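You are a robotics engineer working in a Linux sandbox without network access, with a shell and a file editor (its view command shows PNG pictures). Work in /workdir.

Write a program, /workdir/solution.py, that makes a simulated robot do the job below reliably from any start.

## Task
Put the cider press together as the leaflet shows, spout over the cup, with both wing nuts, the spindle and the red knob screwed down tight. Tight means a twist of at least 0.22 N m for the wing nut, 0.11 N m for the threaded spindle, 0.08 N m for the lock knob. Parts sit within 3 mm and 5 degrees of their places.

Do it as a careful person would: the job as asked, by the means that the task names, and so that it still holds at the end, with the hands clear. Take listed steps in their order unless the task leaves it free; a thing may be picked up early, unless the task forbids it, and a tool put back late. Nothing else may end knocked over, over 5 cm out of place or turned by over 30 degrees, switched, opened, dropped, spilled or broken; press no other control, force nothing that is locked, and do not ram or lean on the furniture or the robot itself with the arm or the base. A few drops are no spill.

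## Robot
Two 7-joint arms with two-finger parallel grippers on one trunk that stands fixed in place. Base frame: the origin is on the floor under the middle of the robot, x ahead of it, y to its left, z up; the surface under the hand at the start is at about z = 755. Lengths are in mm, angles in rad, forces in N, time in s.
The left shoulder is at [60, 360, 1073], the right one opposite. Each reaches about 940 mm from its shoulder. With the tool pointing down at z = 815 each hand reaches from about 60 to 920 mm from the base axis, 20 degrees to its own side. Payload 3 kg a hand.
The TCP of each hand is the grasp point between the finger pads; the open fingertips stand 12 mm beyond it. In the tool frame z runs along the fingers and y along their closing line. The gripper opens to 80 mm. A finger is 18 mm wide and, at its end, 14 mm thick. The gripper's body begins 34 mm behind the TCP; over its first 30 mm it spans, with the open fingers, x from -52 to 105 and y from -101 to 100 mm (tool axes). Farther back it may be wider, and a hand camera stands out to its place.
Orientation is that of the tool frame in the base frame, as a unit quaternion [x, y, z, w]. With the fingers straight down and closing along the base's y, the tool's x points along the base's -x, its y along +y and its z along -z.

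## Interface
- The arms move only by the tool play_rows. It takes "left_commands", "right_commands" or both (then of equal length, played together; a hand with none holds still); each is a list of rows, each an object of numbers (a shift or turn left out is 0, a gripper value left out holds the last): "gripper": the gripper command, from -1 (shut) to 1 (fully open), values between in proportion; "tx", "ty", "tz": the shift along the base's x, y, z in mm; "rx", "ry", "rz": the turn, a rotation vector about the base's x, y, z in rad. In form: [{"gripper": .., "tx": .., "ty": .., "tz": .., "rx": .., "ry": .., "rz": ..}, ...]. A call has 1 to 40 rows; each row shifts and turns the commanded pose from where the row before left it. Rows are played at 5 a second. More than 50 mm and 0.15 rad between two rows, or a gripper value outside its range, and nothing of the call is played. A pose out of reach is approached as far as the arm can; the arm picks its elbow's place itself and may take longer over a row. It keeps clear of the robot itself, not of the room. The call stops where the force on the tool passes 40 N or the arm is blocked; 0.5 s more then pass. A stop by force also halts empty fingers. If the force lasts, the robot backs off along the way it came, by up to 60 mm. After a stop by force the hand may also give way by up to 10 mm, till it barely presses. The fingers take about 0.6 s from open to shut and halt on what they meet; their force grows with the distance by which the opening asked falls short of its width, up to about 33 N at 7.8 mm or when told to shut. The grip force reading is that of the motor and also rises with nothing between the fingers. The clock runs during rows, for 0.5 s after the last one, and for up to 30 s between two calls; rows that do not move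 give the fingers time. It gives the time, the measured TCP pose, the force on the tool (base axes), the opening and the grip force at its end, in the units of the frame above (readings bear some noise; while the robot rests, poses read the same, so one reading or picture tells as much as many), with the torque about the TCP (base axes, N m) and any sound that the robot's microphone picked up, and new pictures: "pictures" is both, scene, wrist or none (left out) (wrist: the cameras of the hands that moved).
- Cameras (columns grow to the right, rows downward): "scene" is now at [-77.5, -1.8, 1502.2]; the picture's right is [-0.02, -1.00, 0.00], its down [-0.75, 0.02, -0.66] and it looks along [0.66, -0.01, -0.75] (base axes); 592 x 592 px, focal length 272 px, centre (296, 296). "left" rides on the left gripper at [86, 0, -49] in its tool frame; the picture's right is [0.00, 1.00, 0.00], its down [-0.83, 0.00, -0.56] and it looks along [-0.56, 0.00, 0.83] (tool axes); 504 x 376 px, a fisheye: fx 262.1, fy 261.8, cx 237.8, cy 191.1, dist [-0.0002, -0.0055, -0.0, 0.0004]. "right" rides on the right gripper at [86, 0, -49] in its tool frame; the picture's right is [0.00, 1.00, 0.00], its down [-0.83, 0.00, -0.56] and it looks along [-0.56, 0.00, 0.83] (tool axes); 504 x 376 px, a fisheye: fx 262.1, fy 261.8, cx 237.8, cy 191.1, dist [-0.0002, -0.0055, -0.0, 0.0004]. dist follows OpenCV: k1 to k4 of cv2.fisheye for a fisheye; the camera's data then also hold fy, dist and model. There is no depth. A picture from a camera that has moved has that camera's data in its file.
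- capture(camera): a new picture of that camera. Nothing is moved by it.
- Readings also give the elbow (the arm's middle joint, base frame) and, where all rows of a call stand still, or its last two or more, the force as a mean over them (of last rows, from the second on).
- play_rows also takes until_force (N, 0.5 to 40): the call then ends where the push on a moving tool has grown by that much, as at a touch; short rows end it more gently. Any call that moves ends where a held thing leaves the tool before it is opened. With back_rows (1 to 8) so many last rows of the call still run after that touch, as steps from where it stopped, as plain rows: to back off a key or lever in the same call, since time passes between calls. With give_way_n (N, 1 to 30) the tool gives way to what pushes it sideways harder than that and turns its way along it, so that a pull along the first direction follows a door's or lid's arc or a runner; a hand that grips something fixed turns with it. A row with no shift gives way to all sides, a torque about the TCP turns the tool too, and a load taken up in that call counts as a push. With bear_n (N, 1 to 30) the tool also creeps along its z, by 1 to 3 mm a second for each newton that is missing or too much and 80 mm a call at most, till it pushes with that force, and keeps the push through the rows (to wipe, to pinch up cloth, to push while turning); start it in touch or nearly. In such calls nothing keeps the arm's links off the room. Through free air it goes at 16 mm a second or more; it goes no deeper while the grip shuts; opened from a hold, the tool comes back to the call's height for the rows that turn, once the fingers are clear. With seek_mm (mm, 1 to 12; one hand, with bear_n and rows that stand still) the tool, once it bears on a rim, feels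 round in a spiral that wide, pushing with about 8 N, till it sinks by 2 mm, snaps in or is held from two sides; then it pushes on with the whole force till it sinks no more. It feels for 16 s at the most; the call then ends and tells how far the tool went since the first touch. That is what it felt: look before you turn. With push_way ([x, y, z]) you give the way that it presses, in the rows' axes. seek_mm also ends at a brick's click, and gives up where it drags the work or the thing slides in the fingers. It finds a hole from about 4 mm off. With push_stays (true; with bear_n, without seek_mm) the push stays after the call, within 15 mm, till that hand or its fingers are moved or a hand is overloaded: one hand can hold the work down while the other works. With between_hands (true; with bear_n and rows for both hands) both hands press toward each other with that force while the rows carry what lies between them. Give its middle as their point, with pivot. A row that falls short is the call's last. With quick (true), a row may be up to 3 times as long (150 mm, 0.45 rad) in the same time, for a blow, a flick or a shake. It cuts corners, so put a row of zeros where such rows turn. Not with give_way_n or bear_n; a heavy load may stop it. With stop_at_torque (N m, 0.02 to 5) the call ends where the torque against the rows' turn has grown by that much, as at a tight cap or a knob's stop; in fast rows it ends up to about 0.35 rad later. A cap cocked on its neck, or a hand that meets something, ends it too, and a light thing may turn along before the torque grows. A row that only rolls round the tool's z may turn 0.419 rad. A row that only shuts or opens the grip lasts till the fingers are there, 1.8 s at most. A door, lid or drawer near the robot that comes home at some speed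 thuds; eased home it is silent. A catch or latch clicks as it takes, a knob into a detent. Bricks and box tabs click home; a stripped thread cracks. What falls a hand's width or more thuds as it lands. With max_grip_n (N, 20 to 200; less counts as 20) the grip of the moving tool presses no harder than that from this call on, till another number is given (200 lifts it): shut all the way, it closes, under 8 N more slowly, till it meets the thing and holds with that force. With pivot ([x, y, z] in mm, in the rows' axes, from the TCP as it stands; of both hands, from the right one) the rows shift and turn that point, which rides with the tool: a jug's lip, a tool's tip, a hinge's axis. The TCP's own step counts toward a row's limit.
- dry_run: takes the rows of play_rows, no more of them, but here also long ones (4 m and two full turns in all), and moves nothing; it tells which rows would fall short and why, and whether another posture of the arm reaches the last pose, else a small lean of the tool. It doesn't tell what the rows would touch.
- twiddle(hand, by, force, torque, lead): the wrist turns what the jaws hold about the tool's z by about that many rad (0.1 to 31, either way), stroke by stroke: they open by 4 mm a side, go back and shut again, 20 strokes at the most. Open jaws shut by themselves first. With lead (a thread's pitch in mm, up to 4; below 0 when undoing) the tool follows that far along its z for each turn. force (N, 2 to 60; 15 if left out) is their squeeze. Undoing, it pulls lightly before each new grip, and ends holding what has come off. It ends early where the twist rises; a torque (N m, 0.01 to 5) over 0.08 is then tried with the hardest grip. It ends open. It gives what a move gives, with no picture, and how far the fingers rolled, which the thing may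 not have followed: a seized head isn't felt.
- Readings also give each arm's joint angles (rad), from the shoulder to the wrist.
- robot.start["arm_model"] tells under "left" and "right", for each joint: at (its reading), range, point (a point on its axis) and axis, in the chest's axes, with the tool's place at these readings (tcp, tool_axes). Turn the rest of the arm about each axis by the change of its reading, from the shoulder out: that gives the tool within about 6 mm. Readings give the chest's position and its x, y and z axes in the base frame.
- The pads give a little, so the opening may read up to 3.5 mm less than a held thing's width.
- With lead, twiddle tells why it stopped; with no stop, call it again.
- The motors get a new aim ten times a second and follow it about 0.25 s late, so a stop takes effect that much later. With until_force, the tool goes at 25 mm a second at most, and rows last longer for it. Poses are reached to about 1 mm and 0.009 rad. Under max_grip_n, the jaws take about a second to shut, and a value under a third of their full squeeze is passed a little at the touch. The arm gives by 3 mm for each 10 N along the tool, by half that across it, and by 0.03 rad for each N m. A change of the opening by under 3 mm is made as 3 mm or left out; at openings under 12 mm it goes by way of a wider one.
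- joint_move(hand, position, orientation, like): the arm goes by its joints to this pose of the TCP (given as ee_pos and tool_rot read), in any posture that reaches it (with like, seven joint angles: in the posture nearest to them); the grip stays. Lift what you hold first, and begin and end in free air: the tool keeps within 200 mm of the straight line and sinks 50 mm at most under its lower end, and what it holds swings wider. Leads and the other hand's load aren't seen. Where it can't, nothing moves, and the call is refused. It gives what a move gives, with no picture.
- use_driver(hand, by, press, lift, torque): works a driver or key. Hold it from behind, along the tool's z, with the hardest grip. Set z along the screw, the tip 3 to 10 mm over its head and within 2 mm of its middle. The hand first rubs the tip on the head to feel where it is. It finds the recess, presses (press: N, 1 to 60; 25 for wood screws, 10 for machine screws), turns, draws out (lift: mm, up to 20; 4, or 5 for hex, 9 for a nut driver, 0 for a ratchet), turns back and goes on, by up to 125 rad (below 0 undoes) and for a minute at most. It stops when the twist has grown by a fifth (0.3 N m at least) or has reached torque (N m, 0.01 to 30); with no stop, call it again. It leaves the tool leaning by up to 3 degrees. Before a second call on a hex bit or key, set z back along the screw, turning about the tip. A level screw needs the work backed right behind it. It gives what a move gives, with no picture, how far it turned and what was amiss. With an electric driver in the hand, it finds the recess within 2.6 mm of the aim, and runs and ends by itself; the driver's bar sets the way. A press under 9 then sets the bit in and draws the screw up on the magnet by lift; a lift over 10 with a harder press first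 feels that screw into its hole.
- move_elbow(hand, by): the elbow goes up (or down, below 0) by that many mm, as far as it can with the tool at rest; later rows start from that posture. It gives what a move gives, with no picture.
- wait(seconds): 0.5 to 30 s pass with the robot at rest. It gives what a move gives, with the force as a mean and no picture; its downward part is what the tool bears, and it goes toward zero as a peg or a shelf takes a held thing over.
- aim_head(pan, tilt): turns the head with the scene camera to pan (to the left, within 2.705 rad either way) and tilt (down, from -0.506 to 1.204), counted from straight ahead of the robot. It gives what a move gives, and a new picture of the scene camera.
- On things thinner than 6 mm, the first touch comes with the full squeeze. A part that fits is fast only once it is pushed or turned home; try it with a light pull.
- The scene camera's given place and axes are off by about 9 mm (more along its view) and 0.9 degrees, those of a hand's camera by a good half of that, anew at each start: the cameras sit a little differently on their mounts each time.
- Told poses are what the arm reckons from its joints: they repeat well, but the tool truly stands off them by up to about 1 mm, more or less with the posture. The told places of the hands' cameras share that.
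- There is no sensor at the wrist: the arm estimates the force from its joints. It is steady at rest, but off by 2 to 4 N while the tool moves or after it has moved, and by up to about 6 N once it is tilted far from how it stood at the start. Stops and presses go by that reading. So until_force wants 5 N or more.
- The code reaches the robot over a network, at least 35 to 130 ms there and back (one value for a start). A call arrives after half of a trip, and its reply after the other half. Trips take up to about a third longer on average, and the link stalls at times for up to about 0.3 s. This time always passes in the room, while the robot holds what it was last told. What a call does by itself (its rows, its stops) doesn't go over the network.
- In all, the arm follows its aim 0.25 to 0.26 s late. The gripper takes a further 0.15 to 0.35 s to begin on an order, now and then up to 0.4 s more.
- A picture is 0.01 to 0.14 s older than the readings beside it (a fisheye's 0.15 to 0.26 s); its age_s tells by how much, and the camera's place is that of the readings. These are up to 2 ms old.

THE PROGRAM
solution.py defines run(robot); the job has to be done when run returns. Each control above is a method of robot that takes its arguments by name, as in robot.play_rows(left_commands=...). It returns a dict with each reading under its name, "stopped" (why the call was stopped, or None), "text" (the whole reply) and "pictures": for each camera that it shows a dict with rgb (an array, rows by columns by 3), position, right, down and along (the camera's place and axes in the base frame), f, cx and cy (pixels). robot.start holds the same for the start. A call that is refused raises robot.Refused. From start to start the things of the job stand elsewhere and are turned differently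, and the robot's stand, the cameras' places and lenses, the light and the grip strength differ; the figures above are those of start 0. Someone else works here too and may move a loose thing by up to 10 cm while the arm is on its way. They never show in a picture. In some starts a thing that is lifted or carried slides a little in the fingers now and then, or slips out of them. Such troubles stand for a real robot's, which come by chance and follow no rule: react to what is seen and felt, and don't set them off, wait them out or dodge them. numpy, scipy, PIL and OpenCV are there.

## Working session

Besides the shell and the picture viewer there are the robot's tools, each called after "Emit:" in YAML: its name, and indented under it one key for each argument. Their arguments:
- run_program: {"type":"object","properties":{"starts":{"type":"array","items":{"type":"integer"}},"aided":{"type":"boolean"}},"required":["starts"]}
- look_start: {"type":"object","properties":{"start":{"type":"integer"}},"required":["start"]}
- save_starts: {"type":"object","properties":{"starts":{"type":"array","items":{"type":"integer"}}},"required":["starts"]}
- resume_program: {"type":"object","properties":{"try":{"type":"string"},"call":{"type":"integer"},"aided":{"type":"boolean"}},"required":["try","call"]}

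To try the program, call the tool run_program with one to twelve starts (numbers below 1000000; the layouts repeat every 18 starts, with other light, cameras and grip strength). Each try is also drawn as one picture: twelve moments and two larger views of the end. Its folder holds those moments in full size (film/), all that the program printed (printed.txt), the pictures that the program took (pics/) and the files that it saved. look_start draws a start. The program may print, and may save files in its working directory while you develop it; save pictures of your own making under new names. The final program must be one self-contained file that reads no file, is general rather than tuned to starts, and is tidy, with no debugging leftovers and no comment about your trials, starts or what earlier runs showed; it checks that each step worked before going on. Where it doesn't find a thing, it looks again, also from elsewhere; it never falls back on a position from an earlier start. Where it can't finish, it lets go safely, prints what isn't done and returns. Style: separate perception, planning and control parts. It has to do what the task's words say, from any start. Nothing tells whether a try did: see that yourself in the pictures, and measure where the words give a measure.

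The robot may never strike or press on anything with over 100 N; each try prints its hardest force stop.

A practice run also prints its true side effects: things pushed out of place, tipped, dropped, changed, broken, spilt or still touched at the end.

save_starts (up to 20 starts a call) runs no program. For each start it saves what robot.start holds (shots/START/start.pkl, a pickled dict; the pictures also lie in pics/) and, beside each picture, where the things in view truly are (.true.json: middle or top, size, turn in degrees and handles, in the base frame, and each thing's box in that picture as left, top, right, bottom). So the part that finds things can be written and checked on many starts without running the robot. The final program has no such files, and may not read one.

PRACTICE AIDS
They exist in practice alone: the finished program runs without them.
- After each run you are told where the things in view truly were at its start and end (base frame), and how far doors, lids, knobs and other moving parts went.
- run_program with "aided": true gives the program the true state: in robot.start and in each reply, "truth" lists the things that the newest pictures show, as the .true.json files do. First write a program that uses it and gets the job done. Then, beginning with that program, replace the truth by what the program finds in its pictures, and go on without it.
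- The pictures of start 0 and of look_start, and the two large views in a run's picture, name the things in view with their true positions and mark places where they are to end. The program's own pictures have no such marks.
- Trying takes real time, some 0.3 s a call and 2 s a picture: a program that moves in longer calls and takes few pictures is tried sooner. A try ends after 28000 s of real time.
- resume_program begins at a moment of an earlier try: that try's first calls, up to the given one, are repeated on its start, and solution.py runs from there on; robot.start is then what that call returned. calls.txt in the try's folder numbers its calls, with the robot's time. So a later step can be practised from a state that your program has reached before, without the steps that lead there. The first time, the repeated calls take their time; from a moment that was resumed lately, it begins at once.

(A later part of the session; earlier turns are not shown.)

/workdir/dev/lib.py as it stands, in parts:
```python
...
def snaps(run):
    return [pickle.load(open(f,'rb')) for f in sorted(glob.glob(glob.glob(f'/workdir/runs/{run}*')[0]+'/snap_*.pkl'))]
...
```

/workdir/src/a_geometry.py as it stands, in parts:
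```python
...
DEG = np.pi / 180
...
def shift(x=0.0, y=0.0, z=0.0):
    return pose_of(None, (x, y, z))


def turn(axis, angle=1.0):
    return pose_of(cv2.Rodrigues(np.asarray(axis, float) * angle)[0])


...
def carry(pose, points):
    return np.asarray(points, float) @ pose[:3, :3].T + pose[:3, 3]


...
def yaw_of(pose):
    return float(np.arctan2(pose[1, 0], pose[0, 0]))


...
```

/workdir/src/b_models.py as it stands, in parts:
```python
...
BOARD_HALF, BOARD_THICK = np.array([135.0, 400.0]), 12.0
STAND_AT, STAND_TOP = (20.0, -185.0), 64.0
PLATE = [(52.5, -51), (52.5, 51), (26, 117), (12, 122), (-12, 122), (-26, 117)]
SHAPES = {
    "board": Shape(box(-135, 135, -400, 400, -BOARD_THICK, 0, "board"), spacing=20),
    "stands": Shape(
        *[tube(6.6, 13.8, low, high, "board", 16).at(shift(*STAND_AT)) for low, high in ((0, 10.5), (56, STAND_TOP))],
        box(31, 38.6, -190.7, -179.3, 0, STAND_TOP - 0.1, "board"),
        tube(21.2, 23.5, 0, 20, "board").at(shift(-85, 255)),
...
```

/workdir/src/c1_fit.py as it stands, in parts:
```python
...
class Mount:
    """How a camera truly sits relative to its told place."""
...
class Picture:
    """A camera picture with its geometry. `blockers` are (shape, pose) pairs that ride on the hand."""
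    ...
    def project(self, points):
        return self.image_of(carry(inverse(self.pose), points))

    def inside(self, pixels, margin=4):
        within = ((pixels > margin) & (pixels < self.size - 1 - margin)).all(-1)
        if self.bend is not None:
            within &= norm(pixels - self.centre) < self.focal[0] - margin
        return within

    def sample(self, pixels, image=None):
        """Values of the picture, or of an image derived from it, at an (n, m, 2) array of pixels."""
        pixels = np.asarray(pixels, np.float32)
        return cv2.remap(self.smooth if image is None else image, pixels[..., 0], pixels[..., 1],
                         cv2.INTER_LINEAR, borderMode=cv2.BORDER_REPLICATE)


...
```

```bash
cd /workdir; cat src/c1_fit.py src/d1_arm.py src/e1_hand.py
```

```text
# ======================================================================================
# Perception: pictures, and fitting a model's edges to them
# ======================================================================================

class Mount:
    """How a camera truly sits relative to its told place."""

    def __init__(self):
        self.error = np.eye(4)


class Picture:
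    """A camera picture with its geometry. `blockers` are (shape, pose) pairs that ride on the hand."""

    def __init__(self, data, mount, blockers=()):
        self.rgb = np.ascontiguousarray(data["rgb"])
        self.smooth = cv2.GaussianBlur(self.rgb.astype(np.float32), (0, 0), 0.6)
        axes = Rotation.from_matrix(np.c_[data["right"], data["down"], data["along"]]).as_matrix()
        self.told = pose_of(axes, data["position"])
        self.mount, self.blockers = mount, list(blockers)
        self.focal = np.array([data["f"], data.get("fy", data["f"])], float)
        self.centre = np.array([data["cx"], data["cy"]], float) - 0.5
        self.bend = np.asarray(data["dist"], float) if data.get("model") == "fisheye" else None
        self.size = np.array(self.rgb.shape[1::-1])

    @property
    def pose(self):
        return self.told @ self.mount.error

    @property
    def eye(self):
        return self.pose[:3, 3]

    def image_of(self, local):
        """Pixels of points that are given in the camera's own frame."""
        if self.bend is None:
            return self.centre + self.focal * local[..., :2] / np.maximum(local[..., 2:], 1.0)
        off_axis = np.maximum(norm(local[..., :2]), 1e-9)
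        a = np.arctan2(off_axis, local[..., 2])
        k, s = self.bend, np.minimum(a * a, 2.0)
        a = a * (1 + s * (k[0] + s * (k[1] + s * (k[2] + s * k[3]))))
        return self.centre + self.focal * local[..., :2] * (a / off_axis)[..., None]

    def project(self, points):
        return self.image_of(carry(inverse(self.pose), points))

    def inside(self, pixels, margin=4):
        within = ((pixels > margin) & (pixels < self.size - 1 - margin)).all(-1)
        if self.bend is not None:
            within &= norm(pixels - self.centre) < self.focal[0] - margin
        return within

    def sample(self, pixels, image=None):
        """Values of the picture, or of an image derived from it, at an (n, m, 2) array of pixels."""
        pixels = np.asarray(pixels, np.float32)
        return cv2.remap(self.smooth if image is None else image, pixels[..., 0], pixels[..., 1],
                         cv2.INTER_LINEAR, borderMode=cv2.BORDER_REPLICATE)


def hidden(points, eye, bodies, slack=0.8):
    """Which points cannot be seen from the eye because one of the (shape, pose) bodies is in the way."""
    result = np.zeros(len(points), bool)
    rays = points - eye
    lengths = norm(rays)
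    rays = rays / lengths[:, None]
    for shape, pose in bodies:
        to_middle = carry(pose, shape.middle) - eye
        near = np.flatnonzero(~result & (norm(np.cross(rays, to_middle)) < shape.radius))
        if not len(near):
            continue
        corners = shape.corners - carry(inverse(pose), eye)
        height = (shape.normals * corners[:, 0]).sum(1)
        corners, normals, height = corners[height < 0], shape.normals[height < 0], height[height < 0]
        local = (rays[near] @ pose[:3, :3]).astype(np.float32)
        hit = np.ones((len(near), len(corners)), bool)
        for k in range(3):
            hit &= local @ np.cross(corners[:, k], corners[:, k - 1]).T.astype(np.float32) >= 0
        i, j = np.nonzero(hit)
        depth = height[j] / np.minimum((local[i] * normals[j]).sum(1), -1e-9)
        result[near[i[depth < lengths[near[i]] - slack]]] = True
    return result


def visible_edges(shape, pose, picture, others=(), spacing=2.5, most=400):
    """Points on the shape's visible edges, their directions, and which belong to its outline."""
    eye = carry(inverse(pose), picture.eye)
    facing = ((eye - shape.corners[:, 0]) * shape.normals).sum(1)[shape.edge_faces] > 0
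    outline = facing[:, 0] != facing[:, 1]
    chosen = outline | (shape.creases & facing[:, 0])
    edges, outline = shape.edges[chosen], outline[chosen]
    spans = edges[:, 1] - edges[:, 0]
    sight = edges.mean(1) - eye
    lengths = norm(np.cross(spans, unit(sight))) / norm(sight) * picture.focal[0]
    ends = np.cumsum(lengths)
    marks = np.arange(0.5, ends[-1] - 0.01, max(spacing, ends[-1] / (2 * most)))
    k = np.searchsorted(ends, marks)
    points = edges[k, 1] - spans[k] * ((ends[k] - marks) / lengths[k])[:, None]
    placed = carry(pose, points)
    keep = np.flatnonzero(picture.inside(picture.project(placed)))
    out = unit(shape.normals[shape.edge_faces[chosen][k[keep]]].sum(1)) @ pose[:3, :3].T
    keep = keep[~hidden(placed[keep] + 0.15 * out, picture.eye, [(shape, pose), *picture.blockers, *others])]
    return points[keep], unit(spans[k[keep]]), outline[k[keep]]


def edge_normals(picture, pose, points, directions):
    pixels = picture.project(carry(pose, points))
    along = unit(picture.project(carry(pose, points + 0.2 * directions)) - pixels)
    return pixels, along[:, ::-1] * (1, -1)


def nearest_edges(picture, pixels, normals, reach):
    """Offset along each normal to the picture's most likely edge there, and how clear it is (0 to 1)."""
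    offsets = np.arange(-np.ceil(reach) - 1, np.ceil(reach) + 1.01, 0.5)
    line = pixels[:, None] + offsets[:, None] * normals[:, None]
    aside = 1.2 * normals[:, None, ::-1] * (1, -1)
    left, middle, right = (picture.sample(line + k * aside) for k in (-1, 0, 1))
    level = (left + middle + right) / 3
    slope = norm(level[:, 2:] - level[:, :-2])
    drift = norm(right - left)[:, 1:-1] / 2.4
    contrast = np.maximum(slope - drift, 0) / (3.0 + 0.04 * level[:, 1:-1].mean(-1))
    before, peak, after = slope[:, :-2], slope[:, 1:-1], slope[:, 2:]
    place = offsets[2:-2] + 0.25 * (before - after) / np.minimum(before - 2 * peak + after, -1e-6)
    contrast = contrast[:, 1:-1] * ((peak >= before) & (peak > after))
    best = np.argmax(np.sqrt(contrast) * np.exp(-0.5 * np.minimum(place / (0.6 * reach), 9) ** 2), axis=1)
    rows = np.arange(len(pixels))
    contrast = contrast[rows, best]
    return np.clip(place[rows, best], -reach, reach), contrast ** 2 / (1 + contrast ** 2)


def twist(step):
    return pose_of(cv2.Rodrigues(np.asarray(step[3:], float))[0], step[:3])


def untwist(pose):
    return np.r_[pose[:3, 3], Rotation.from_matrix(pose[:3, :3]).as_rotvec()]


@dataclass
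class Guess:
    """A shape's pose, and how far it may be off: along and about the axes of `basis`."""
    shape: Shape
    pose: np.ndarray
    spread: tuple
    basis: np.ndarray = None
    only_in: Picture = None

    def __post_init__(self):
        if self.basis is None:
            self.basis = shift(*carry(self.pose, self.shape.middle))
        self.first = self.pose


def edge_equations(guess, picture, points, directions, reach):
    """Residuals of the edge points, their weights, and their slopes by the guess's and the camera's twist."""
    pixels, normals = edge_normals(picture, guess.pose, points, directions)
    offset, clear = nearest_edges(picture, pixels, normals, reach)
    placed = carry(guess.pose, points)
    local = carry(inverse(picture.pose), placed)
    slope = np.stack([((picture.image_of(local + 0.01 * e) - pixels) * normals).sum(1) for e in np.eye(3)], 1) * 100
    in_basis = slope @ picture.pose[:3, :3].T @ guess.basis[:3, :3]
    by_guess = np.c_[in_basis, np.cross(carry(inverse(guess.basis), placed), in_basis)]
    by_camera = -np.c_[slope, np.cross(local, slope)]
    weight = clear / (1 + (offset / (0.3 + 0.25 * reach)) ** 2) / (0.5 + 0.25 * reach) ** 2
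    return offset, weight, by_guess, by_camera


def fit(guesses, pictures, reaches=(6, 4, 2.5, 1.5), others=(), mount=None, most=400):
    """Moves the guesses, and the camera's mount if one is given, till their edges lie on the pictures'."""
    count = 6 * (len(guesses) + 1)
    spread = np.concatenate([g.spread for g in guesses] + [MOUNT_SPREAD])
    firmness = 1 / np.maximum(spread, 1e-5) ** 2
    for reach in reaches:
        sights = []
        for picture in pictures:
            present = [g for g in guesses if g.only_in in (None, picture)]
            for i, guess in enumerate(guesses):
                if any(guess is g for g in present):
                    rest = [(g.shape, g.pose) for g in present if g is not guess] + list(others)
                    points, directions, _ = visible_edges(guess.shape, guess.pose, picture, rest, most=most)
                    if len(points) > 3:
                        sights.append((i, picture, points, directions))
        for _ in range(4):
            drift = [untwist(inverse(g.basis) @ g.pose @ inverse(g.first) @ g.basis) for g in guesses]
            drift = np.concatenate(drift + [untwist(mount.error) if mount else np.zeros(6)])
            matrix, side = np.diag(firmness), -firmness * drift
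            for i, picture, points, directions in sights:
                offset, weight, by_guess, by_camera = edge_equations(guesses[i], picture, points, directions, reach)
                slopes = np.c_[by_guess, by_camera * (picture.mount is mount)]
                index = np.r_[6 * i:6 * i + 6, count - 6:count]
                matrix[np.ix_(index, index)] += slopes.T @ (slopes * weight[:, None])
                side[index] += slopes.T @ (weight * offset)
            steps = np.linalg.solve(matrix, side).reshape(-1, 6) * 1.3
            for guess, step in zip(guesses, steps):
                guess.pose = guess.basis @ twist(step) @ inverse(guess.basis) @ guess.pose
            if mount:
                mount.error = mount.error @ twist(steps[-1])
    return guesses


MOUNT_SPREAD = (3, 3, 4, 0.01, 0.01, 0.01)


# ======================================================================================
# Planning: the arms' kinematics, room to move, and paths
# ======================================================================================

class Arm:
    """Kinematics of one arm. All methods take any number of postures at once."""

    EASY = np.array([0.1, 0.0, 0.0, 1.9, 0.0, 1.3, -0.8])
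    PULL = np.array([0.10, 0.05, 0.25, 0.0, 0.15, 0.03, 0.03])
    BALL_RADII = np.array([75, 70, 70, 72, 72, 70, 68, 68, 68, 58, 58, 55, 52], float)

    def __init__(self, start, side):
        model = start["arm_model"][side]
        chest = pose_of(Rotation.from_matrix(np.array(start["chest axes"]).T).as_matrix(), start["chest position"])
        self.at = np.array(model["at"])
        self.points = carry(chest, model["point"])
        self.axes = unit(np.array(model["axis"]) @ chest[:3, :3].T)
        self.tool_at = chest @ pose_of(Rotation.from_matrix(np.array(model["tool_axes"]).T).as_matrix(), model["tcp"])
        self.low, self.high = np.array(model["range"]).T + [[0.08], [-0.08]]
        self.low[3], self.low[5] = 0.68, -0.25  # short of a straight elbow and of a folded wrist
        self.skews = np.array([np.cross(np.eye(3), a) for a in self.axes])
        self.shoulder = self.points[0]

    def links(self, q):
        """How each link has moved from where the model gives it."""
        change = (np.asarray(q) - self.at)[..., None, None]
        steps = np.zeros(change.shape[:-2] + (4, 4))
        steps[..., :3, :3] = np.eye(3) + np.sin(change) * self.skews + (1 - np.cos(change)) * (self.skews @ self.skews)
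        steps[..., :3, 3] = self.points - np.einsum("...ij,...j->...i", steps[..., :3, :3], self.points)
        steps[..., 3, 3] = 1
        for k in range(1, 7):
            steps[..., k, :, :] = steps[..., k - 1, :, :] @ steps[..., k, :, :]
        return steps

    def joints(self, q):
        """A point on each joint's axis, the axes, and the tool's pose."""
        links = self.links(q)
        turned = links[..., :3, :3]
        return (np.einsum("...ij,...j->...i", turned, self.points) + links[..., :3, 3],
                np.einsum("...ij,...j->...i", turned, self.axes), links[..., 6, :, :] @ self.tool_at)

    def tool(self, q):
        return self.joints(q)[2]

    def balls(self, q):
        """Middles of the balls that cover the arm from the shoulder to the wrist."""
        points, axes, tool = self.joints(q)
        shoulder, upper, elbow, wrist, last = (points[..., k, :] for k in (1, 2, 3, 5, 6))
        pin = axes[..., 5, :]
        along = unit(wrist - elbow)
        forearm = axes[..., 4, :] * np.sign((axes[..., 4, :] * along).sum(-1, keepdims=True))
        return np.stack([shoulder, (2 * shoulder + upper) / 3, (shoulder + 2 * upper) / 3, upper, elbow,
                         wrist - 330 * forearm, wrist - 230 * forearm, wrist - 115 * forearm, wrist,
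                         wrist + 65 * pin, wrist - 65 * pin, last, last - 40 * tool[..., :3, 2]], -2)

    def strain(self, q):
        """How awkward a posture is: near a joint's limit or far from the easy one."""
        limits = np.exp((self.low - q) / 0.2) + np.exp((q - self.high) / 0.2)
        return (self.PULL * (q - self.EASY) ** 2 + limits).sum(-1)

    def solve(self, goals, seeds, ease=1.0, rounds=45):
        """Postures that reach the tool poses, from these seeds, and whether each does."""
        q = np.array(seeds, float)
        for k in range(rounds):
            points, axes, tool = self.joints(q)
            miss = np.c_[(goals[:, :3, 3] - tool[:, :3, 3]) / 300,
                         Rotation.from_matrix(goals[:, :3, :3] @ tool[:, :3, :3].transpose(0, 2, 1)).as_rotvec()]
            slopes = np.concatenate([np.cross(axes, tool[:, None, :3, 3] - points) / 300, axes], -1)
            low, high = np.exp((self.low - q) / 0.2), np.exp((q - self.high) / 0.2)
            relax = -ease * (k < rounds - 6) * (2 * self.PULL * (q - self.EASY) + (high - low) / 0.2)
            give = 1 / (1 + 12 * (low + high))
            relax *= 0.6 * give
            weighed = slopes * give[..., None]
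            lack = miss - np.einsum("nj,njk->nk", relax, slopes)
            pull = np.linalg.solve(slopes.transpose(0, 2, 1) @ weighed + 2e-4 * np.eye(6), lack[..., None])
            step = relax + (weighed @ pull)[..., 0]
            q = np.clip(q + step / np.maximum(1, abs(step).max(1, keepdims=True) / 0.4), self.low, self.high)
        return q, norm(miss) < 0.003

    def postures(self, goals):
        """The easiest posture for each tool pose and its strain, which is infinite where it is out of reach."""
        goals = np.asarray(goals).reshape(-1, 4, 4)
        best, strains = np.tile(self.EASY, (len(goals), 1)), np.full(len(goals), np.inf)
        near = np.flatnonzero(norm(goals[:, :3, 3] - 207 * goals[:, :3, 2] - self.shoulder) < 805)
        if len(near):
            seeds = self.EASY + [(0, 0, 0, 0, bend, 0, roll) for bend, roll in
                                 ((0, -1.6), (0, 1.6), (1.3, -1.4), (1.3, 1.4), (-1.3, -1.4), (-1.3, 1.4))]
            q, reached = self.solve(np.repeat(goals[near], len(seeds), 0), np.tile(seeds, (len(near), 1)))
            strain = np.where(reached, self.strain(q), np.inf).reshape(len(near), -1)
            pick = strain.argmin(1)
            best[near], strains[near] = q.reshape(len(near), -1, 7)[np.arange(len(near)), pick], strain.min(1)
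        return best, strains

    def follow(self, q, goal):
        """The posture that a straight move from q to the tool pose ends in, or None."""
        found, reached = self.solve(goal[None], [q], ease=0, rounds=15)
        return found[0] if reached[0] and abs(found[0] - q).max() < 1.3 else None


def box_distances(points, boxes):
    """Distance of each point from each box; negative inside."""
    beyond = np.maximum(boxes[:, 0] - points[:, None], points[:, None] - boxes[:, 1])
    return norm(np.maximum(beyond, 0)) + np.minimum(beyond.max(-1), 0)


def box_outlines(boxes, count=5):
    """Points along the edges of each box."""
    grid = np.array([p for p in itertools.product(np.linspace(0, 1, count), repeat=3)
                     if sum(v in (0, 1) for v in p) >= 2])
    return (boxes[:, None, 0] + grid * (boxes[:, 1] - boxes[:, 0])[:, None]).reshape(-1, 3)


class Room:
    """What an arm has to keep clear of: table, board, the things on them, the leaflet and the other arm."""

    FAR = 60.0

    def __init__(self, things, table, other_balls):
        self.table, self.other_balls = table, other_balls
        self.from_board = inverse(things["board"]) if "board" in things else None
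        clouds = [carry(pose, shape_of(name).cloud) for name, pose in things.items() if name != "board"]
        self.cloud = np.concatenate(clouds + [[(0, 0, 0)]])
        self.tree = cKDTree(self.cloud)

    def floor_gap(self, points):
        """Distance of each point from the table, the board, and the space behind it where the leaflet stands."""
        gap = points[:, 2] - self.table
        if self.from_board is None:
            return gap - 260
        boxes = np.array([[(*-BOARD_HALF, -50), (*BOARD_HALF, 0)], [(255, -20, -50), (600, 470, 90)],
                          [(280, -20, -50), (600, 470, 180)], [(305, -20, -50), (600, 470, 265)]])
        return np.minimum(gap, box_distances(carry(self.from_board, points), boxes).min(1))

    def hand_gaps(self, tool, opening):
        """Room round the fingers and round the rest of the hand."""
        boxes = hand_boxes(opening)
        gaps = np.minimum(self.floor_gap(carry(tool, box_outlines(boxes))).reshape(len(boxes), -1).min(1), self.FAR)
        local = carry(inverse(tool), self.cloud)
        local = local[((local > (-85, -135, -230)) & (local < (140, 135, 45))).all(1)]
        if len(local):
            gaps = np.minimum(gaps, box_distances(local, boxes).min(0))
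        others = box_distances(carry(inverse(tool), self.other_balls[:, :3]), boxes).min(1) - self.other_balls[:, 3]
        return gaps[:4].min(), min(gaps[4:].min(), others.min())

    def arm_gap(self, arm, q):
        balls, radii = arm.balls(q)[3:], arm.BALL_RADII[3:]
        gaps = np.minimum(self.floor_gap(balls), self.tree.query(balls, distance_upper_bound=150)[0])
        others = (norm(balls[:, None] - self.other_balls[:, :3]) - self.other_balls[:, 3]).min(1)
        return (np.minimum(gaps, others) - radii).min()

    def load_gap(self, shape, pose):
        points = carry(pose, shape.cloud[::3])
        return min(self.floor_gap(points).min(), self.tree.query(points, distance_upper_bound=25)[0].min())

    def gap(self, arm, q, opening, load=None):
        """The least room round the arm, its hand and the (shape, pose in the hand) that it carries."""
        tool = arm.tool(q)
        gap = min(*self.hand_gaps(tool, opening), self.arm_gap(arm, q))
        return min(gap, self.load_gap(load[0], tool @ load[1])) if load else gap


def plan_path(arm, room, first, last, opening, load=None):
    """Postures to pass on the way from one to another, with straight joint moves between them; or None."""
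    def gap_at(q):
        return room.gap(arm, q, opening, load)

    def clear(a, b):
        ends = min(gap_at(a), gap_at(b))
        count = int(abs(b - a).max() / 0.04 + norm(arm.tool(a)[:3, 3] - arm.tool(b)[:3, 3]) / 25) + 2
        shares = np.random.default_rng(0).permutation(np.linspace(0, 1, count + 1)[1:-1])
        return all(gap_at(a + s * (b - a)) >= min(ends - 1.5, 18) for s in shares)

    def raised(q, height):
        tool = arm.tool(q)
        if tool[2, 3] > height - 10:
            return q
        for inward in (0, 40, 100):
            goal = moved(tool, (height - tool[2, 3]) * Z + inward * unit((arm.shoulder - tool[:3, 3]) * (1, 1, 0)))
            found = arm.follow(q, goal)
            if found is not None:
                return found
        return q

    if clear(first, last):
        return [last]
    for height in room.table + np.array([130, 200, 280, 340, 400, 480]):
        up, down = raised(first, height), raised(last, height)
        if clear(first, up) and clear(down, last):
            middle = raised((up + down) / 2, height + 60)
            for between in ([], [middle], [np.r_[arm.EASY[:6] - (0, 0.3, 0, 0, 0, 0), middle[6]]]):
                chain = [up, *between, down]
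                if all(clear(a, b) for a, b in zip(chain, chain[1:])):
                    chain = [first, *chain, last]
                    return [b for a, b in zip(chain, chain[1:]) if abs(b - a).max() > 1e-6]
    return None


# ======================================================================================
# Control: one hand's moves, grip and camera
# ======================================================================================

class Setback(Exception):
    """A step did not work out; it may be tried again."""


class Link:
    """The robot and its newest readings."""

    def __init__(self, robot):
        self.robot, self.readings = robot, dict(robot.start)

    def call(self, control, **arguments):
        try:
            reply = getattr(self.robot, control)(**arguments)
        except self.robot.Refused as refusal:
            raise Setback(f"{control} was refused: {refusal}") from None
        self.readings.update(reply)
        return reply


class Hand:
    """One arm with its gripper and camera. Its poses agree with the places that its camera is told to have."""

    def __init__(self, link, side):
        self.link, self.side = link, side
        self.arm = Arm(link.robot.start, side)
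        self.mount = Mount()
        self.offset = np.zeros(3)
        self.pictured = None
        self.note_camera(Picture(link.robot.start["pictures"][side], self.mount), 1.0)

    def reading(self, what):
        return np.array(self.link.readings[f"{self.side}_{what}"], float)

    @property
    def pose(self):
        if self.pictured is not None:
            return self.pictured
        return pose_of(Rotation.from_quat(self.reading("tool_rot")).as_matrix(), self.reading("ee_pos") + self.offset)

    @property
    def posture(self):
        return self.reading("joint angles")

    @property
    def opening(self):
        return float(self.reading("opening"))

    @property
    def force(self):
        return self.reading("wrist_force")

    def note_camera(self, picture, weight):
        self.pictured = picture.told @ inverse(CAMERA_ON_TOOL)
        self.offset += weight * (self.pictured[:3, 3] - self.reading("ee_pos") - self.offset)

    def act(self, control, **arguments):
        self.pictured = None
        return self.link.call(control, **arguments)

    def rows(self, steps, opening=None, **options):
        """Plays rows of (shift, rotation vector); gives the reason if they were stopped."""
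        rows = [dict(zip(("tx", "ty", "tz", "rx", "ry", "rz"), map(float, step))) for step in steps]
        if opening is not None:
            rows[0]["gripper"] = float(np.clip(2 * opening / WIDE_OPEN - 1, -1, 1))
        for k in range(0, len(rows), 40):
            stopped = self.act("play_rows", **{f"{self.side}_commands": rows[k:k + 40]}, **options)["stopped"]
            if stopped:
                return stopped
        return None

    def line(self, goal, speed=200.0, **options):
        """Moves straight to a pose; gives the reason if it was stopped."""
        step = np.r_[goal[:3, 3] - self.pose[:3, 3], rotation_between(self.pose, goal)]
        count = int(max(norm(step[:3]) / (speed / 5), norm(step[3:]) / 0.13)) + 1
        return self.rows([step / count] * count, **options)

    def slide(self, by, speed=200.0, **options):
        return self.line(moved(self.pose, by), speed, **options)

    def swing(self, posture, goal=None):
        """Moves by the joints to a posture, whose exact tool pose may be given."""
        goal = self.arm.tool(posture) if goal is None else goal
        return self.act("joint_move", hand=self.side, position=(goal[:3, 3] - self.offset).tolist(),
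                        orientation=Rotation.from_matrix(goal[:3, :3]).as_quat().tolist(),
                        like=posture.tolist())["stopped"]

    def grip(self, opening, **options):
        return self.rows([np.zeros(6)], opening, **options)

    def rest(self, seconds=0.5):
        self.link.call("wait", seconds=seconds)

    def look(self):
        self.rest()
        picture = Picture(self.link.call("capture", camera=self.side)["pictures"][self.side], self.mount)
        self.note_camera(picture, 0.3)
        picture.blockers = [(hand_shape(self.opening), self.pose)]
        return picture
```

```bash
cd /workdir; cat dev/exp.py dev/lib.py dev/x7.py dev/x8.py dev/build.sh dev/mont.py; ls shots | head -50; ls shots/3; cat shots/3/pics/*scene*.true.json | head -60
```

```text
# ---------------- dev helpers
import pickle, time, os
np.set_printoptions(precision=2,suppress=True,linewidth=200)
_call=Link.call
_N=[0,0]
def _logged(self,control,**a):
    r=_call(self,control,**a)
    _N[1]+=1
    if control=='capture':
        h=a['camera']; R=self.readings
        pickle.dump(dict(tag=TAG[0],hand=h,pic=r['pictures'][h],truth=r.get('truth'),read={k:v for k,v in R.items() if k not in('pictures','truth','arm_model','text')}),open(f'snap_{_N[0]:03d}.pkl','wb')); _N[0]+=1
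    if VERBOSE[0] and control not in('capture','wait') or r.get('stopped'):
        skip=('_ee_pos','_tool_rot','_wrist','_opening','_finger','_joint angles','_elbow','chest','head pan','time_s','joints allow')
        extra=[l for l in r['text'].split('\n') if not any(s in l.split(':')[0] for s in skip)]
        h=a.get('hand') or ('left' if 'left_commands' in a else 'right'); R=self.readings
        print(f"  #{_N[1]} {R['time_s']} {control} {h[0]} {R[h+'_ee_pos']} F{R[h+'_wrist_force']} T{R[h+'_wrist_torque']} o{R[h+'_opening']} g{R[h+'_finger_force']}",*extra)
    return r
Link.call=_logged
TAG=['']; VERBOSE=[False]
def truth(link,*names):
    r=link.call('wait',seconds=.5)
    for t in link.readings.get('truth') or []:
        if any(n in t['name'] for n in names): print('   TRUE',t['name'],t['centre'],t['yaw'],t['tilt'])
class Lab:
    "start 11 with known poses"
    def __init__(s,robot,mounts=True):
        if 'arm_model' not in robot.start or not robot.start.get('pictures',{}).get('left'):
            now=dict(robot.start); s0=pickle.load(open('/workdir/shots/11/start.pkl','rb'))
            class P:
                start=s0; Refused=robot.Refused
                def __getattr__(s,k): return getattr(robot,k)
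            s.link=Link(P()); s.H={h:Hand(s.link,h) for h in('left','right')}; s.link.call('wait',seconds=.5)
            for h in s.H.values(): h.pictured=None
        else: s.link=Link(robot); s.H={h:Hand(s.link,h) for h in('left','right')}
        for h,e in pickle.load(open('/workdir/tmp/mount007.pkl','rb')).items(): s.H[h].mount.error=e
        names=['board','frame','beam','wheel','cup','strainer','pan','cage','disc','nut 1','nut 2','knob','spindle']
        s.T=dict(zip(names,pickle.load(open('/workdir/tmp/tune.pkl','rb'))[1])); s.T['board']=shift(615,-20.5,767); s.T['stands']=s.T['board']
        s.T['frame']=moved(s.T['frame'],(0,0,-1))
    def room(s,h,without=()):
        o=s.H['left' if h.side=='right' else 'right']; a=o.arm
        b=np.r_[np.c_[a.balls(o.posture),a.BALL_RADII],[[*carry(o.pose,(0,y,-60)),80] for y in(-60,60)]]
        return Room({k:v for k,v in s.T.items() if k not in without},755,b)
    def go(s,h,goal,without=(),load=None):
        q,st=h.arm.postures(goal); assert np.isfinite(st[0]),'reach'
        room=s.room(h,without)
        path=plan_path(h.arm,room,h.posture,q[0],h.opening,load); assert path,'path'
        for k,p in enumerate(path):
            h.swing(p,goal if k==len(path)-1 else None)
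        print('go',len(path),'strain %.2f gap %.0f'%(st[0],room.gap(h.arm,q[0],h.opening,load)),'dq',h.posture-q[0],'err',h.pose[:3,3]-goal[:3,3],rotation_between(goal,h.pose)*1000)
    def see(s,h,name,spread=(2,2,.5,.003,.003,.05)):
        TAG[0]=name; p=h.look(); g=Guess(shape_of(name),s.T[name],spread)
        fit([g],[p],others=[(shape_of(k),v) for k,v in s.T.items() if k not in(name,'board')]); print('see',name,g.pose[:3,3],np.round([yaw_of(g.pose)/DEG,tilt_of(g.pose)/DEG],2)); s.T[name]=g.pose; return p
    def held(s,h,name,rel,spread=(2,.3,2,.02,.1,.02)):
        TAG[0]='held '+name; p=h.look(); g=Guess(shape_of(name),h.pose@rel,spread,h.pose); fit([g],[p])
        new=inverse(h.pose)@g.pose; d=untwist(new@inverse(rel)); print('held',name,d[:3],d[3:]/DEG); return new
import glob,pickle,sys,time,json,os
for _f in sorted(glob.glob('/workdir/src/*.py')):
    exec(compile(open(_f).read(),_f,'exec'))
np.set_printoptions(precision=2,suppress=True,linewidth=200)
def snaps(run):
    return [pickle.load(open(f,'rb')) for f in sorted(glob.glob(glob.glob(f'/workdir/runs/{run}*')[0]+'/snap_*.pkl'))]
def ortho(pic,plane,w,h,s,grid=10):
    "plane: pose; image x = plane x, image up = plane y"
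    xs=(np.arange(int(w*s))+.5)/s-w/2; ys=h/2-(np.arange(int(h*s))+.5)/s
    P=np.stack(list(np.meshgrid(xs,ys))+[np.zeros((len(ys),len(xs)))],-1)
    uv=pic.project(carry(plane,P)).astype(np.float32)
    im=cv2.remap(pic.rgb,uv[...,0],uv[...,1],cv2.INTER_CUBIC)[...,::-1].copy()
    im=(255*(im/255.)**.75).astype(np.uint8)
    if grid:
        for x in np.arange(-(w//2//grid)*grid,w/2,grid):
            for y in np.arange(-(h//2//grid)*grid,h/2,grid):
                cv2.circle(im,(int((x+w/2)*s),int((h/2-y)*s)),1 if (x or y) else 3,(255,255,0),-1)
    return im
def overlay(pic,bodies,sc=3,crop=None,pad=12,size=None,spacing=2.5):
    uvs=[]
    for i,(sh,T) in enumerate(bodies):
        p,d,o=visible_edges(sh,T,pic,[b for j,b in enumerate(bodies) if j!=i],spacing=spacing,most=1500)
        uvs.append(pic.project(carry(T,p)))
    uv=np.concatenate(uvs) if uvs else np.zeros((0,2))
    x0,y0,x1,y1=0,0,*pic.size
    if crop is not None and len(uvs[crop]):
        x0,y0=np.maximum(uvs[crop].min(0)-pad,0).astype(int); x1,y1=np.minimum(uvs[crop].max(0)+pad,pic.size).astype(int)
    if size: sc=size/max(x1-x0,y1-y0)
    im=cv2.resize(pic.rgb[y0:y1,x0:x1,::-1],None,fx=sc,fy=sc,interpolation=cv2.INTER_CUBIC)
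    im=(255*(im/255.)**.75).astype(np.uint8)
    for u in uv:
        q=((u-(x0,y0)+.5)*sc-.5)
        cv2.circle(im,(int(round(q[0])),int(round(q[1]))),1 if sc>2.2 else 0,(0,255,0),-1)
    return im[::-1,::-1].copy() if pic.bend is not None else im
def sheet(ims,cols,name='a.png',labels=None):
    H=max(i.shape[0] for i in ims);W=max(i.shape[1] for i in ims)
    ims=[cv2.copyMakeBorder(i,0,H-i.shape[0],0,W-i.shape[1],0) for i in ims]
    for k,i in enumerate(ims):
        if labels: cv2.putText(i,str(labels[k]),(3,14),0,0.5,(0,255,255),1)
    while len(ims)%cols: ims.append(np.zeros_like(ims[0]))
    cv2.imwrite('/workdir/tmp/'+name,np.vstack([np.hstack(ims[i:i+cols]) for i in range(0,len(ims),cols)]))
def tr(L,n):
    L.link.call('wait',seconds=.5)
    return [(t['centre'],t['yaw'],t['tilt']) for t in L.link.readings['truth'] if n in t['name']]
def pick(L,R,name,grasp,opening,spread=(3,3,.5,.01,.01,.05),lift=60):
    T=L.T
    R.grip(opening)
    g=T[name]@grasp
    L.go(R,moved(g,-80*g[:3,2])); L.see(R,name,spread); g=T[name]@grasp; print('gaps',L.room(R,[name]).hand_gaps(g,opening))
    VERBOSE[0]=True
    R.line(moved(g,-25*g[:3,2])); R.line(g,until_force=10); R.grip(0); rel=inverse(R.pose)@T[name]; print(tr(L,name))
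    R.slide((0,0,lift),100); print(tr(L,name)); rel=L.held(R,name,rel,(2,1,2,.1,.1,.1)); del T[name]; VERBOSE[0]=False
    return rel
def place(L,R,name,rel,seat,opening,above=40,near=15):
    goal=seat@inverse(rel)
    L.go(R,moved(goal,(0,0,above)),load=(shape_of(name),rel))
    rel=L.held(R,name,rel,(1,1,1,.05,.05,.05)); goal=seat@inverse(rel); VERBOSE[0]=True
    R.line(moved(goal,(0,0,near)),100); R.look(); print('err',goal[:3,3]-R.pose[:3,3],tr(L,name))
    R.line(moved(goal,(0,0,-6)),until_force=6); print('left',goal[:3,3]-R.pose[:3,3],tr(L,name))
    if opening: R.grip(opening); R.slide((0,0,50),100); R.look(); print(tr(L,name))
    L.T[name]=seat; VERBOSE[0]=False
def roll(R,a,dz=0,**o):
    n=int(abs(a)/.4)+1
    return R.rows([(0,0,dz/n,0,0,-a/n)]*n,**o)
def run(robot):
    L=Lab(robot); R=L.H['right']; Lf=L.H['left']; T=L.T
    L.go(R,tool_pose((400,-460,1100),-Z,Y))
    # drag
    F=T['frame']; Lf.grip(6)
    g=tool_pose(carry(F,(0,0,62+13.5)),-Z,Y)
    g=g@turn(Z,np.pi/2)
    L.go(Lf,moved(g,(0,0,150))); VERBOSE[0]=True
    Lf.line(moved(g,(0,0,15))); Lf.line(g,until_force=8); Lf.grip(16); print(tr(L,'frame'))
    for k in range(7): Lf.slide((-10,0,0),30); print(tr(L,'frame'),Lf.force)
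    Lf.grip(6); Lf.slide((0,0,150)); Lf.grip(60); print(tr(L,'frame')); VERBOSE[0]=False
    c=tr(L,'frame')[0]; a=(c[1]+90)*DEG; T['frame']=shift(c[0][0],c[0][1]-.7,767)@turn(Z,a)@shift(32.5); L.see(Lf,'frame')
    F=T['frame']
    def seat(n,rel): 
        S=F@SEATS[n]
        return S if n=='pan' else shift(*S[:3,3])@turn(Z,yaw_of(Lf.pose@rel))
    rel=pick(L,Lf,'cup',tool_pose((0,0,33),-Z,Y),66,spread=(3,3,.5,.01,.01,.001)); place(L,Lf,'cup',rel,seat('cup',rel),62,above=50,near=8)
    T['strainer']=shift(*T['strainer'][:3,3])
    rel=pick(L,Lf,'strainer',tool_pose((0,0,29.5),-Z,Y),70,spread=(3,3,.5,.01,.01,.001)); place(L,Lf,'strainer',rel,seat('strainer',rel),68,above=40,near=12)
    rel=pick(L,Lf,'pan',tool_pose((58,0,23.5),-Z,X),24); place(L,Lf,'pan',rel,seat('pan',rel),20,above=40,near=10)
    T['cage']=shift(*T['cage'][:3,3])
    rel=pick(L,Lf,'cage',tool_pose((-41.8,0,67),-Z,X),26,spread=(3,3,.5,.01,.01,.001),lift=100); place(L,Lf,'cage',rel,seat('cage',rel),22,above=40,near=20)
    print(T['disc'])
    rel=pick(L,Lf,'disc',tool_pose((0,0,32),-Z,T['disc'][:3,:3].T@X),42,spread=(3,3,1,.05,.05,.001)); place(L,Lf,'disc',rel,seat('disc',rel),34,above=45,near=28)
    print([ (n,tr(L,n)) for n in ('cup','pan','cage','disc','frame')])
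#!/bin/sh
cd /workdir; cat src/*.py "$@" > solution.py; python3 -m py_compile solution.py
import sys,pickle,glob,cv2,numpy as np
# usage: mont.py rundir out scale cols idx...
run,out,sc,cols=sys.argv[1],sys.argv[2],float(sys.argv[3]),int(sys.argv[4])
run=glob.glob(f'/workdir/runs/{run}*')[0]
ims=[]; import os; os.system(f"rm -f /workdir/tmp/{out}")
for a in sys.argv[5:]:
    p=a.split(':')
    r=pickle.load(open(f'{run}/snap_{int(p[0]):03d}.pkl','rb'))
    im=r['pic']['rgb'][::-1,::-1,::-1] if r['hand']!='scene' else r['pic']['rgb'][...,::-1]
    if len(p)>1:
        x,y,w,h=map(int,p[1].split(',')); im=im[y:y+h,x:x+w]
    im=cv2.resize(im,None,fx=sc,fy=sc,interpolation=cv2.INTER_CUBIC)
    cv2.putText(im,p[0]+' '+str(r['tag']),(5,20),0,0.6,(0,255,255),1)
    ims.append(im)
H=max(i.shape[0] for i in ims);W=max(i.shape[1] for i in ims)
ims=[cv2.copyMakeBorder(i,0,H-i.shape[0],0,W-i.shape[1],0) for i in ims]
while len(ims)%cols: ims.append(np.zeros_like(ims[0]))
cv2.imwrite('/workdir/tmp/'+out,np.vstack([np.hstack(ims[i:i+cols]) for i in range(0,len(ims),cols)]))
0
1
10
1000
11
12
13
14
15
16
17
18
19
2
20
21
22
23
24
25
26
27
28
29
3
30
31
32
33
34
35
4
5
50001
6
7
8
9
pics
start.pkl
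{"time_s": 0.0, "things": [{"name": "enamel juice cup", "centre": [630.0, 195.0, 787.0], "size": [50.0, 50.0, 40.0], "yaw": -90.0, "tilt": 0, "foot_top_z": [767.0, 807.0], "box": [260, 333, 275, 351]}, {"name": "cup strainer", "centre": [630.0, 285.0, 783.0], "size": [56.0, 56.0, 26.0], "yaw": -90.0, "tilt": 0, "foot_top_z": [770.0, 796.0], "box": [234, 334, 250, 347]}, {"name": "spouted pan", "centre": [762.0, 240.0, 786.0], "size": [120.0, 148.0, 26.0], "yaw": -90.0, "tilt": 0, "foot_top_z": [773.0, 799.0], "box": [246, 304, 277, 332]}, {"name": "slatted cage", "centre": [758.0, 397.0, 804.0], "size": [92.0, 92.0, 75.0], "yaw": -40.0, "tilt": 0, "foot_top_z": [767.0, 842.0], "box": [208, 299, 234, 328]}, {"name": "pressing disc", "centre": [591.0, 393.0, 786.0], "size": [74.0, 74.0, 38.0], "yaw": 136.0, "tilt": 0, "foot_top_z": [767.0, 805.0], "box": [199, 342, 221, 360]}, {"name": "cross beam", "centre": [820.0, -240.0, 790.0], "size": [244.0, 36.0, 30.0], "yaw": -90.0, "tilt": 0, "foot_top_z": [775.0, 805.0], "box": [353, 307, 419, 319]}, {"name": "hand wheel", "centre": [720.0, -285.0, 785.0], "size": [96.0, 96.0, 12.0], "yaw": -90.0, "tilt": 0, "foot_top_z": [779.0, 791.0], "box": [388, 322, 416, 341]}, {"name": "wing nut", "centre": [635.0, -143.0, 775.0], "size": [41.0, 17.0, 21.0], "yaw": 152.0, "tilt": 90, "foot_top_z": [761.0, 789.0], "box": [359, 345, 368, 351]}, {"name": "wing nut", "centre": [569.0, -60.0, 765.0], "size": [41.0, 17.0, 21.0], "yaw": 172.0, "tilt": 87, "foot_top_z": [748.0, 781.0], "box": [336, 358, 344, 370]}, {"name": "threaded spindle", "centre": [689.0, -159.0, 778.0], "size": [26.0, 26.0, 100.0], "yaw": -177.0, "tilt": 83, "foot_top_z": [756.0, 800.0], "box": [354, 330, 381, 343]}, {"name": "lock knob", "centre": [557.0, -269.0, 770.0],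 "size": [30.0, 30.0, 30.0], "yaw": 32.0, "tilt": 0, "foot_top_z": [755.0, 785.0], "box": [401, 363, 412, 374]}, {"name": "press frame", "centre": [718.0, 30.0, 877.0], "size": [244.0, 180.0, 221.0], "yaw": -90.0, "tilt": 0, "foot_top_z": [767.0, 988.0], "box": [283, 276, 348, 349]}, {"name": "cider making board", "centre": [715.0, 30.0, 793.0], "size": [800.0, 270.0, 76.0], "yaw": -90.0, "tilt": 0, "foot_top_z": [755.0, 831.0], "box": [204, 306, 436, 368]}]}
```

View /workdir/start0/pics/000_scene.png

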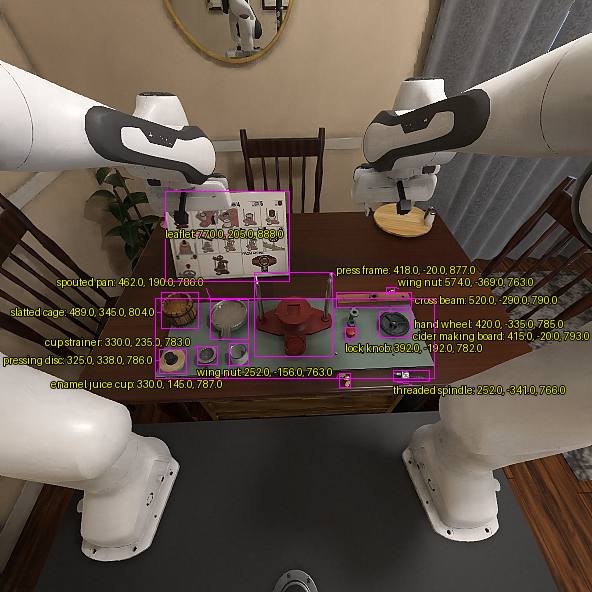

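```bash
cd /workdir; ls runs; python3 - <<'E'
import sys; sys.path.insert(0,'dev')
from lib import *
S=snaps('007')
for i,s in enumerate(S): print(i,s['tag'],s['hand'],np.round(s['pic']['position']),np.round(s['pic']['along'],2))
E
python3 dev/mont.py 007 a.png 0.75 4 0 1 2 3 4 5 6 7 8 9 10 11
```

```text
002_start1
003_start0
005_start5
006_start11
007_start11
008_start11
009_start11
010_start11
011_start11
012_start11
013_start11
014_start11
015_start11
016_start11
017_start11
018_start11
019_start11
020_start11
021_start11
0 frame right [ 456.  -21. 1159.] [ 0.5   0.   -0.87]
1 frame right [ 500. -143. 1159.] [ 0.38  0.32 -0.87]
2 frame right [ 612. -208. 1159.] [ 0.08  0.49 -0.87]
3 frame right [ 502.  101. 1159.] [ 0.38 -0.32 -0.87]
4 frame right [ 646.  109. 1187.] [ 0.   -0.34 -0.94]
5 frame right [ 623.   26. 1169.] [ 0.09 -0.11 -0.99]
6 frame right [ 350.  -20. 1036.] [ 0.82 -0.   -0.58]
7 frame right [356. -21. 958.] [ 0.96 -0.   -0.27]
8 post right [ 486. -121. 1027.] [ 0.94 -0.   -0.34]
9 post right [ 570. -122. 1100.] [ 0.5   0.   -0.87]
10 wheel right [ 496. -336. 1002.] [ 0.49 -0.   -0.87]
11 wheel right [ 540. -240. 1001.] [ 0.32 -0.39 -0.86]
12 wheel right [ 621. -221.  984.] [-0.   -0.5  -0.87]
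13 wheel right [ 614. -335.  955.] [ 0.03 -0.   -1.  ]
14 wheel right [ 481. -336.  882.] [ 0.82  0.   -0.57]
15 beam right [ 606. -312.  989.] [ 0.5   0.   -0.87]
16 beam right [ 700. -310.  990.] [ 0.09 -0.01 -1.  ]
17 spindle right [ 549. -134.  917.] [ 0.21 -0.36 -0.91]
18 nut right [ 351. -230.  902.] [ 0.57 -0.   -0.82]
19 nut right [ 437. -231.  892.] [ 0.08  0.   -1.  ]
20 nut right [ 408. -162.  902.] [ 0.25 -0.43 -0.87]
21 nut right [ 398. -292.  902.] [ 0.32  0.38 -0.87]
22 knob right [ 392. -144.  913.] [ 0.57 -0.   -0.82]
23 knob right [467. -93. 932.] [ 0.11 -0.32 -0.94]
24 knob right [ 355. -144.  857.] [ 0.86  0.   -0.5 ]
25 pan left [550. 201. 998.] [ 0.5  -0.   -0.87]
26 pan left [578. 123. 998.] [ 0.38  0.32 -0.86]
27 pan left [663. 201. 990.] [ 0.03 -0.   -1.  ]
28 pan left [480. 201. 900.] [ 0.86  0.   -0.5 ]
29 cage left [ 574.  358. 1001.] [ 0.57  0.   -0.82]
30 cage left [693. 358. 990.] [ 0.04  0.   -1.  ]
31 cage left [609. 251. 989.] [ 0.41  0.49 -0.77]
32 cage left [518. 359. 905.] [ 0.91  0.   -0.43]
33 disc left [373. 369. 958.] [ 0.5  -0.   -0.86]
34 disc left [467. 369. 954.] [ 0.03  0.   -1.  ]
35 disc left [436. 267. 941.] [ 0.2   0.53 -0.82]
36 strainer left [353. 231. 918.] [ 0.58  0.01 -0.82]
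37 strainer left [451. 233. 920.] [ 0.03 -0.   -1.  ]
38 strainer left [309. 234. 856.] [ 0.86 -0.   -0.5 ]
39 cup left [428. 146. 934.] [ 0.57 -0.   -0.82]
40 cup left [525. 146. 938.] [ 0.03  0.   -1.  ]
41 cup left [384. 146. 872.] [ 0.86 -0.   -0.5 ]
```

View /workdir/tmp/a.png

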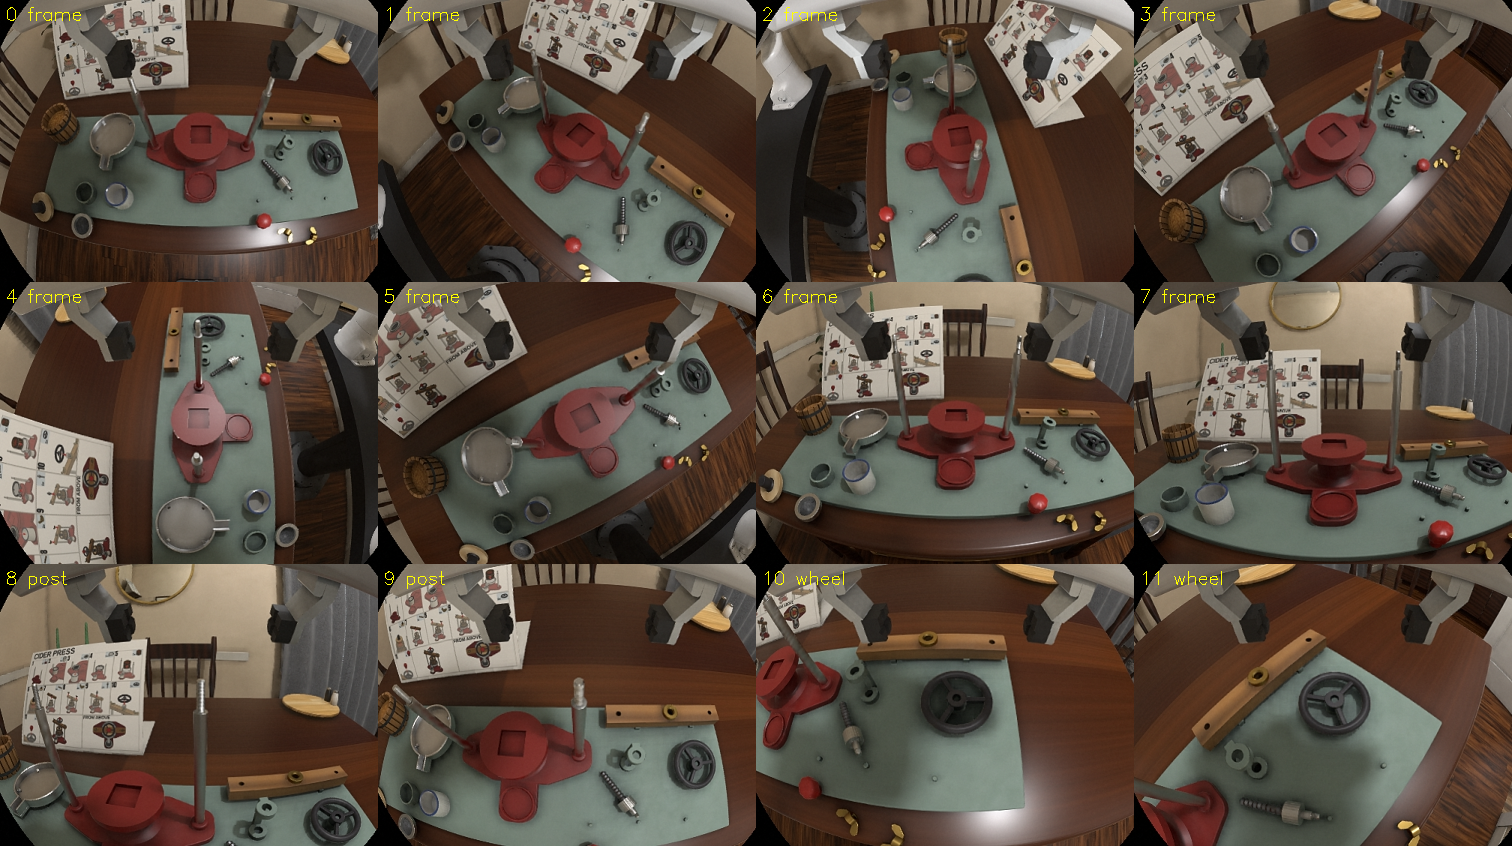

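```bash
cd /workdir; cat > src/c2_board.py <<'E'


# ======================================================================================
# Perception: finding the board
# ======================================================================================

def board_contrast(pictures, middle, span, step, yaws):
    """The board's pose near `middle` at which it looks greenest against the table and the frame on it."""
    x, y = BOARD_HALF
    rim = np.array([(u * x, v * y) for u in np.linspace(-1, 1, 5) for v in np.linspace(-1, 1, 13)
                    if 1 in (abs(u), abs(v))])
    outward = np.sign(rim) * (abs(rim) == BOARD_HALF)
    frame = SHAPES["frame"]
    paint = frame.points[(frame.materials[frame.point_faces] == "paint") & (frame.normals[frame.point_faces, 2] > 0.9)]
    groups = [(np.c_[rim - 1.2 * step * outward, np.zeros(len(rim))], 1.0),
              (np.c_[rim + 1.2 * step * outward, np.full(len(rim), -BOARD_THICK)], -0.6),
              (paint[::len(paint) // 40] + FRAME_ON_BOARD, -0.4)]
    offsets = np.arange(-span, span + 1, step)
    places = np.array([(u, v, 0) for u in offsets for v in offsets]) + middle
    scores = np.zeros((len(yaws), len(places)))
    for picture in pictures:
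        green = cv2.GaussianBlur(np.clip(-picture.tints[..., 0], -0.6, 0.4), (0, 0), 1.0)
        for k, yaw in enumerate(yaws):
            for points, weight in groups:
                pixels = picture.project(places[:, None] + carry(turn(Z, yaw), points))
                values = np.where(picture.inside(pixels), picture.sample(pixels, green), np.median(green))
                scores[k] += weight * values.mean(1) / len(pictures)
    k, best = np.unravel_index(scores.argmax(), scores.shape)
    return shift(*places[best]) @ turn(Z, yaws[k]), scores.max()
E
python3 - <<'E'
import re
p='/workdir/src/c1_fit.py'; s=open(p).read()
s=s.replace('''        axes = Rotation.from_matrix(np.c_[data["right"]''','''        red, green, blue = np.log(self.smooth + 8).transpose(2, 0, 1)
        self.tints = np.dstack([red - green, blue - green, (red + green + blue) / 3])
        axes = Rotation.from_matrix(np.c_[data["right"]''')
open(p,'w').write(s)
p='/workdir/src/b_models.py'; s=open(p).read()
s=s.replace('''STAND_AT, STAND_TOP''','''TABLE_Z = 755.0
FRAME_ON_BOARD = np.array([35.5, 0.0, 0.0])
STAND_AT, STAND_TOP''',1)
open(p,'w').write(s)
E
cat > dev/t1.py <<'E'
import sys; sys.path.insert(0,'/workdir/dev')
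from lib import *
for n in list(range(36))+[1000,50001]:
    st=pickle.load(open(f'/workdir/shots/{n}/start.pkl','rb'))
    tr={t['name']:t for t in json.load(open(glob.glob(f'/workdir/shots/{n}/pics/*scene*.true.json')[0]))['things']}
    p=Picture(st['pictures']['scene'],Mount()); t=time.time()
    T,s=board_contrast([p],(650,0,767),450,15,np.arange(-40,41,8)*DEG)
    T,s2=board_contrast([p],T[:3,3],20,5,yaw_of(T)+np.arange(-5,6,1)*DEG)
    print(n,T[:3,3]-np.array(tr['cider making board']['centre'])*(1,1,0),round(yaw_of(T)/DEG),'%.2f %.2f %.1fs'%(s,s2,time.time()-t))
E
python3 dev/t1.py
```

```text
0 [ -5.   5. 767.] 1 0.39 0.33 0.3sTraceback (most recent call last):
  File "/workdir/dev/t1.py", line 9, in <module>
    print(n,T[:3,3]-np.array(tr['cider making board']['centre'])*(1,1,0),round(yaw_of(T)/DEG),'%.2f %.2f %.1fs'%(s,s2,time.time()-t))
                             ~~^^^^^^^^^^^^^^^^^^^^^^
KeyError: 'cider making board'
```

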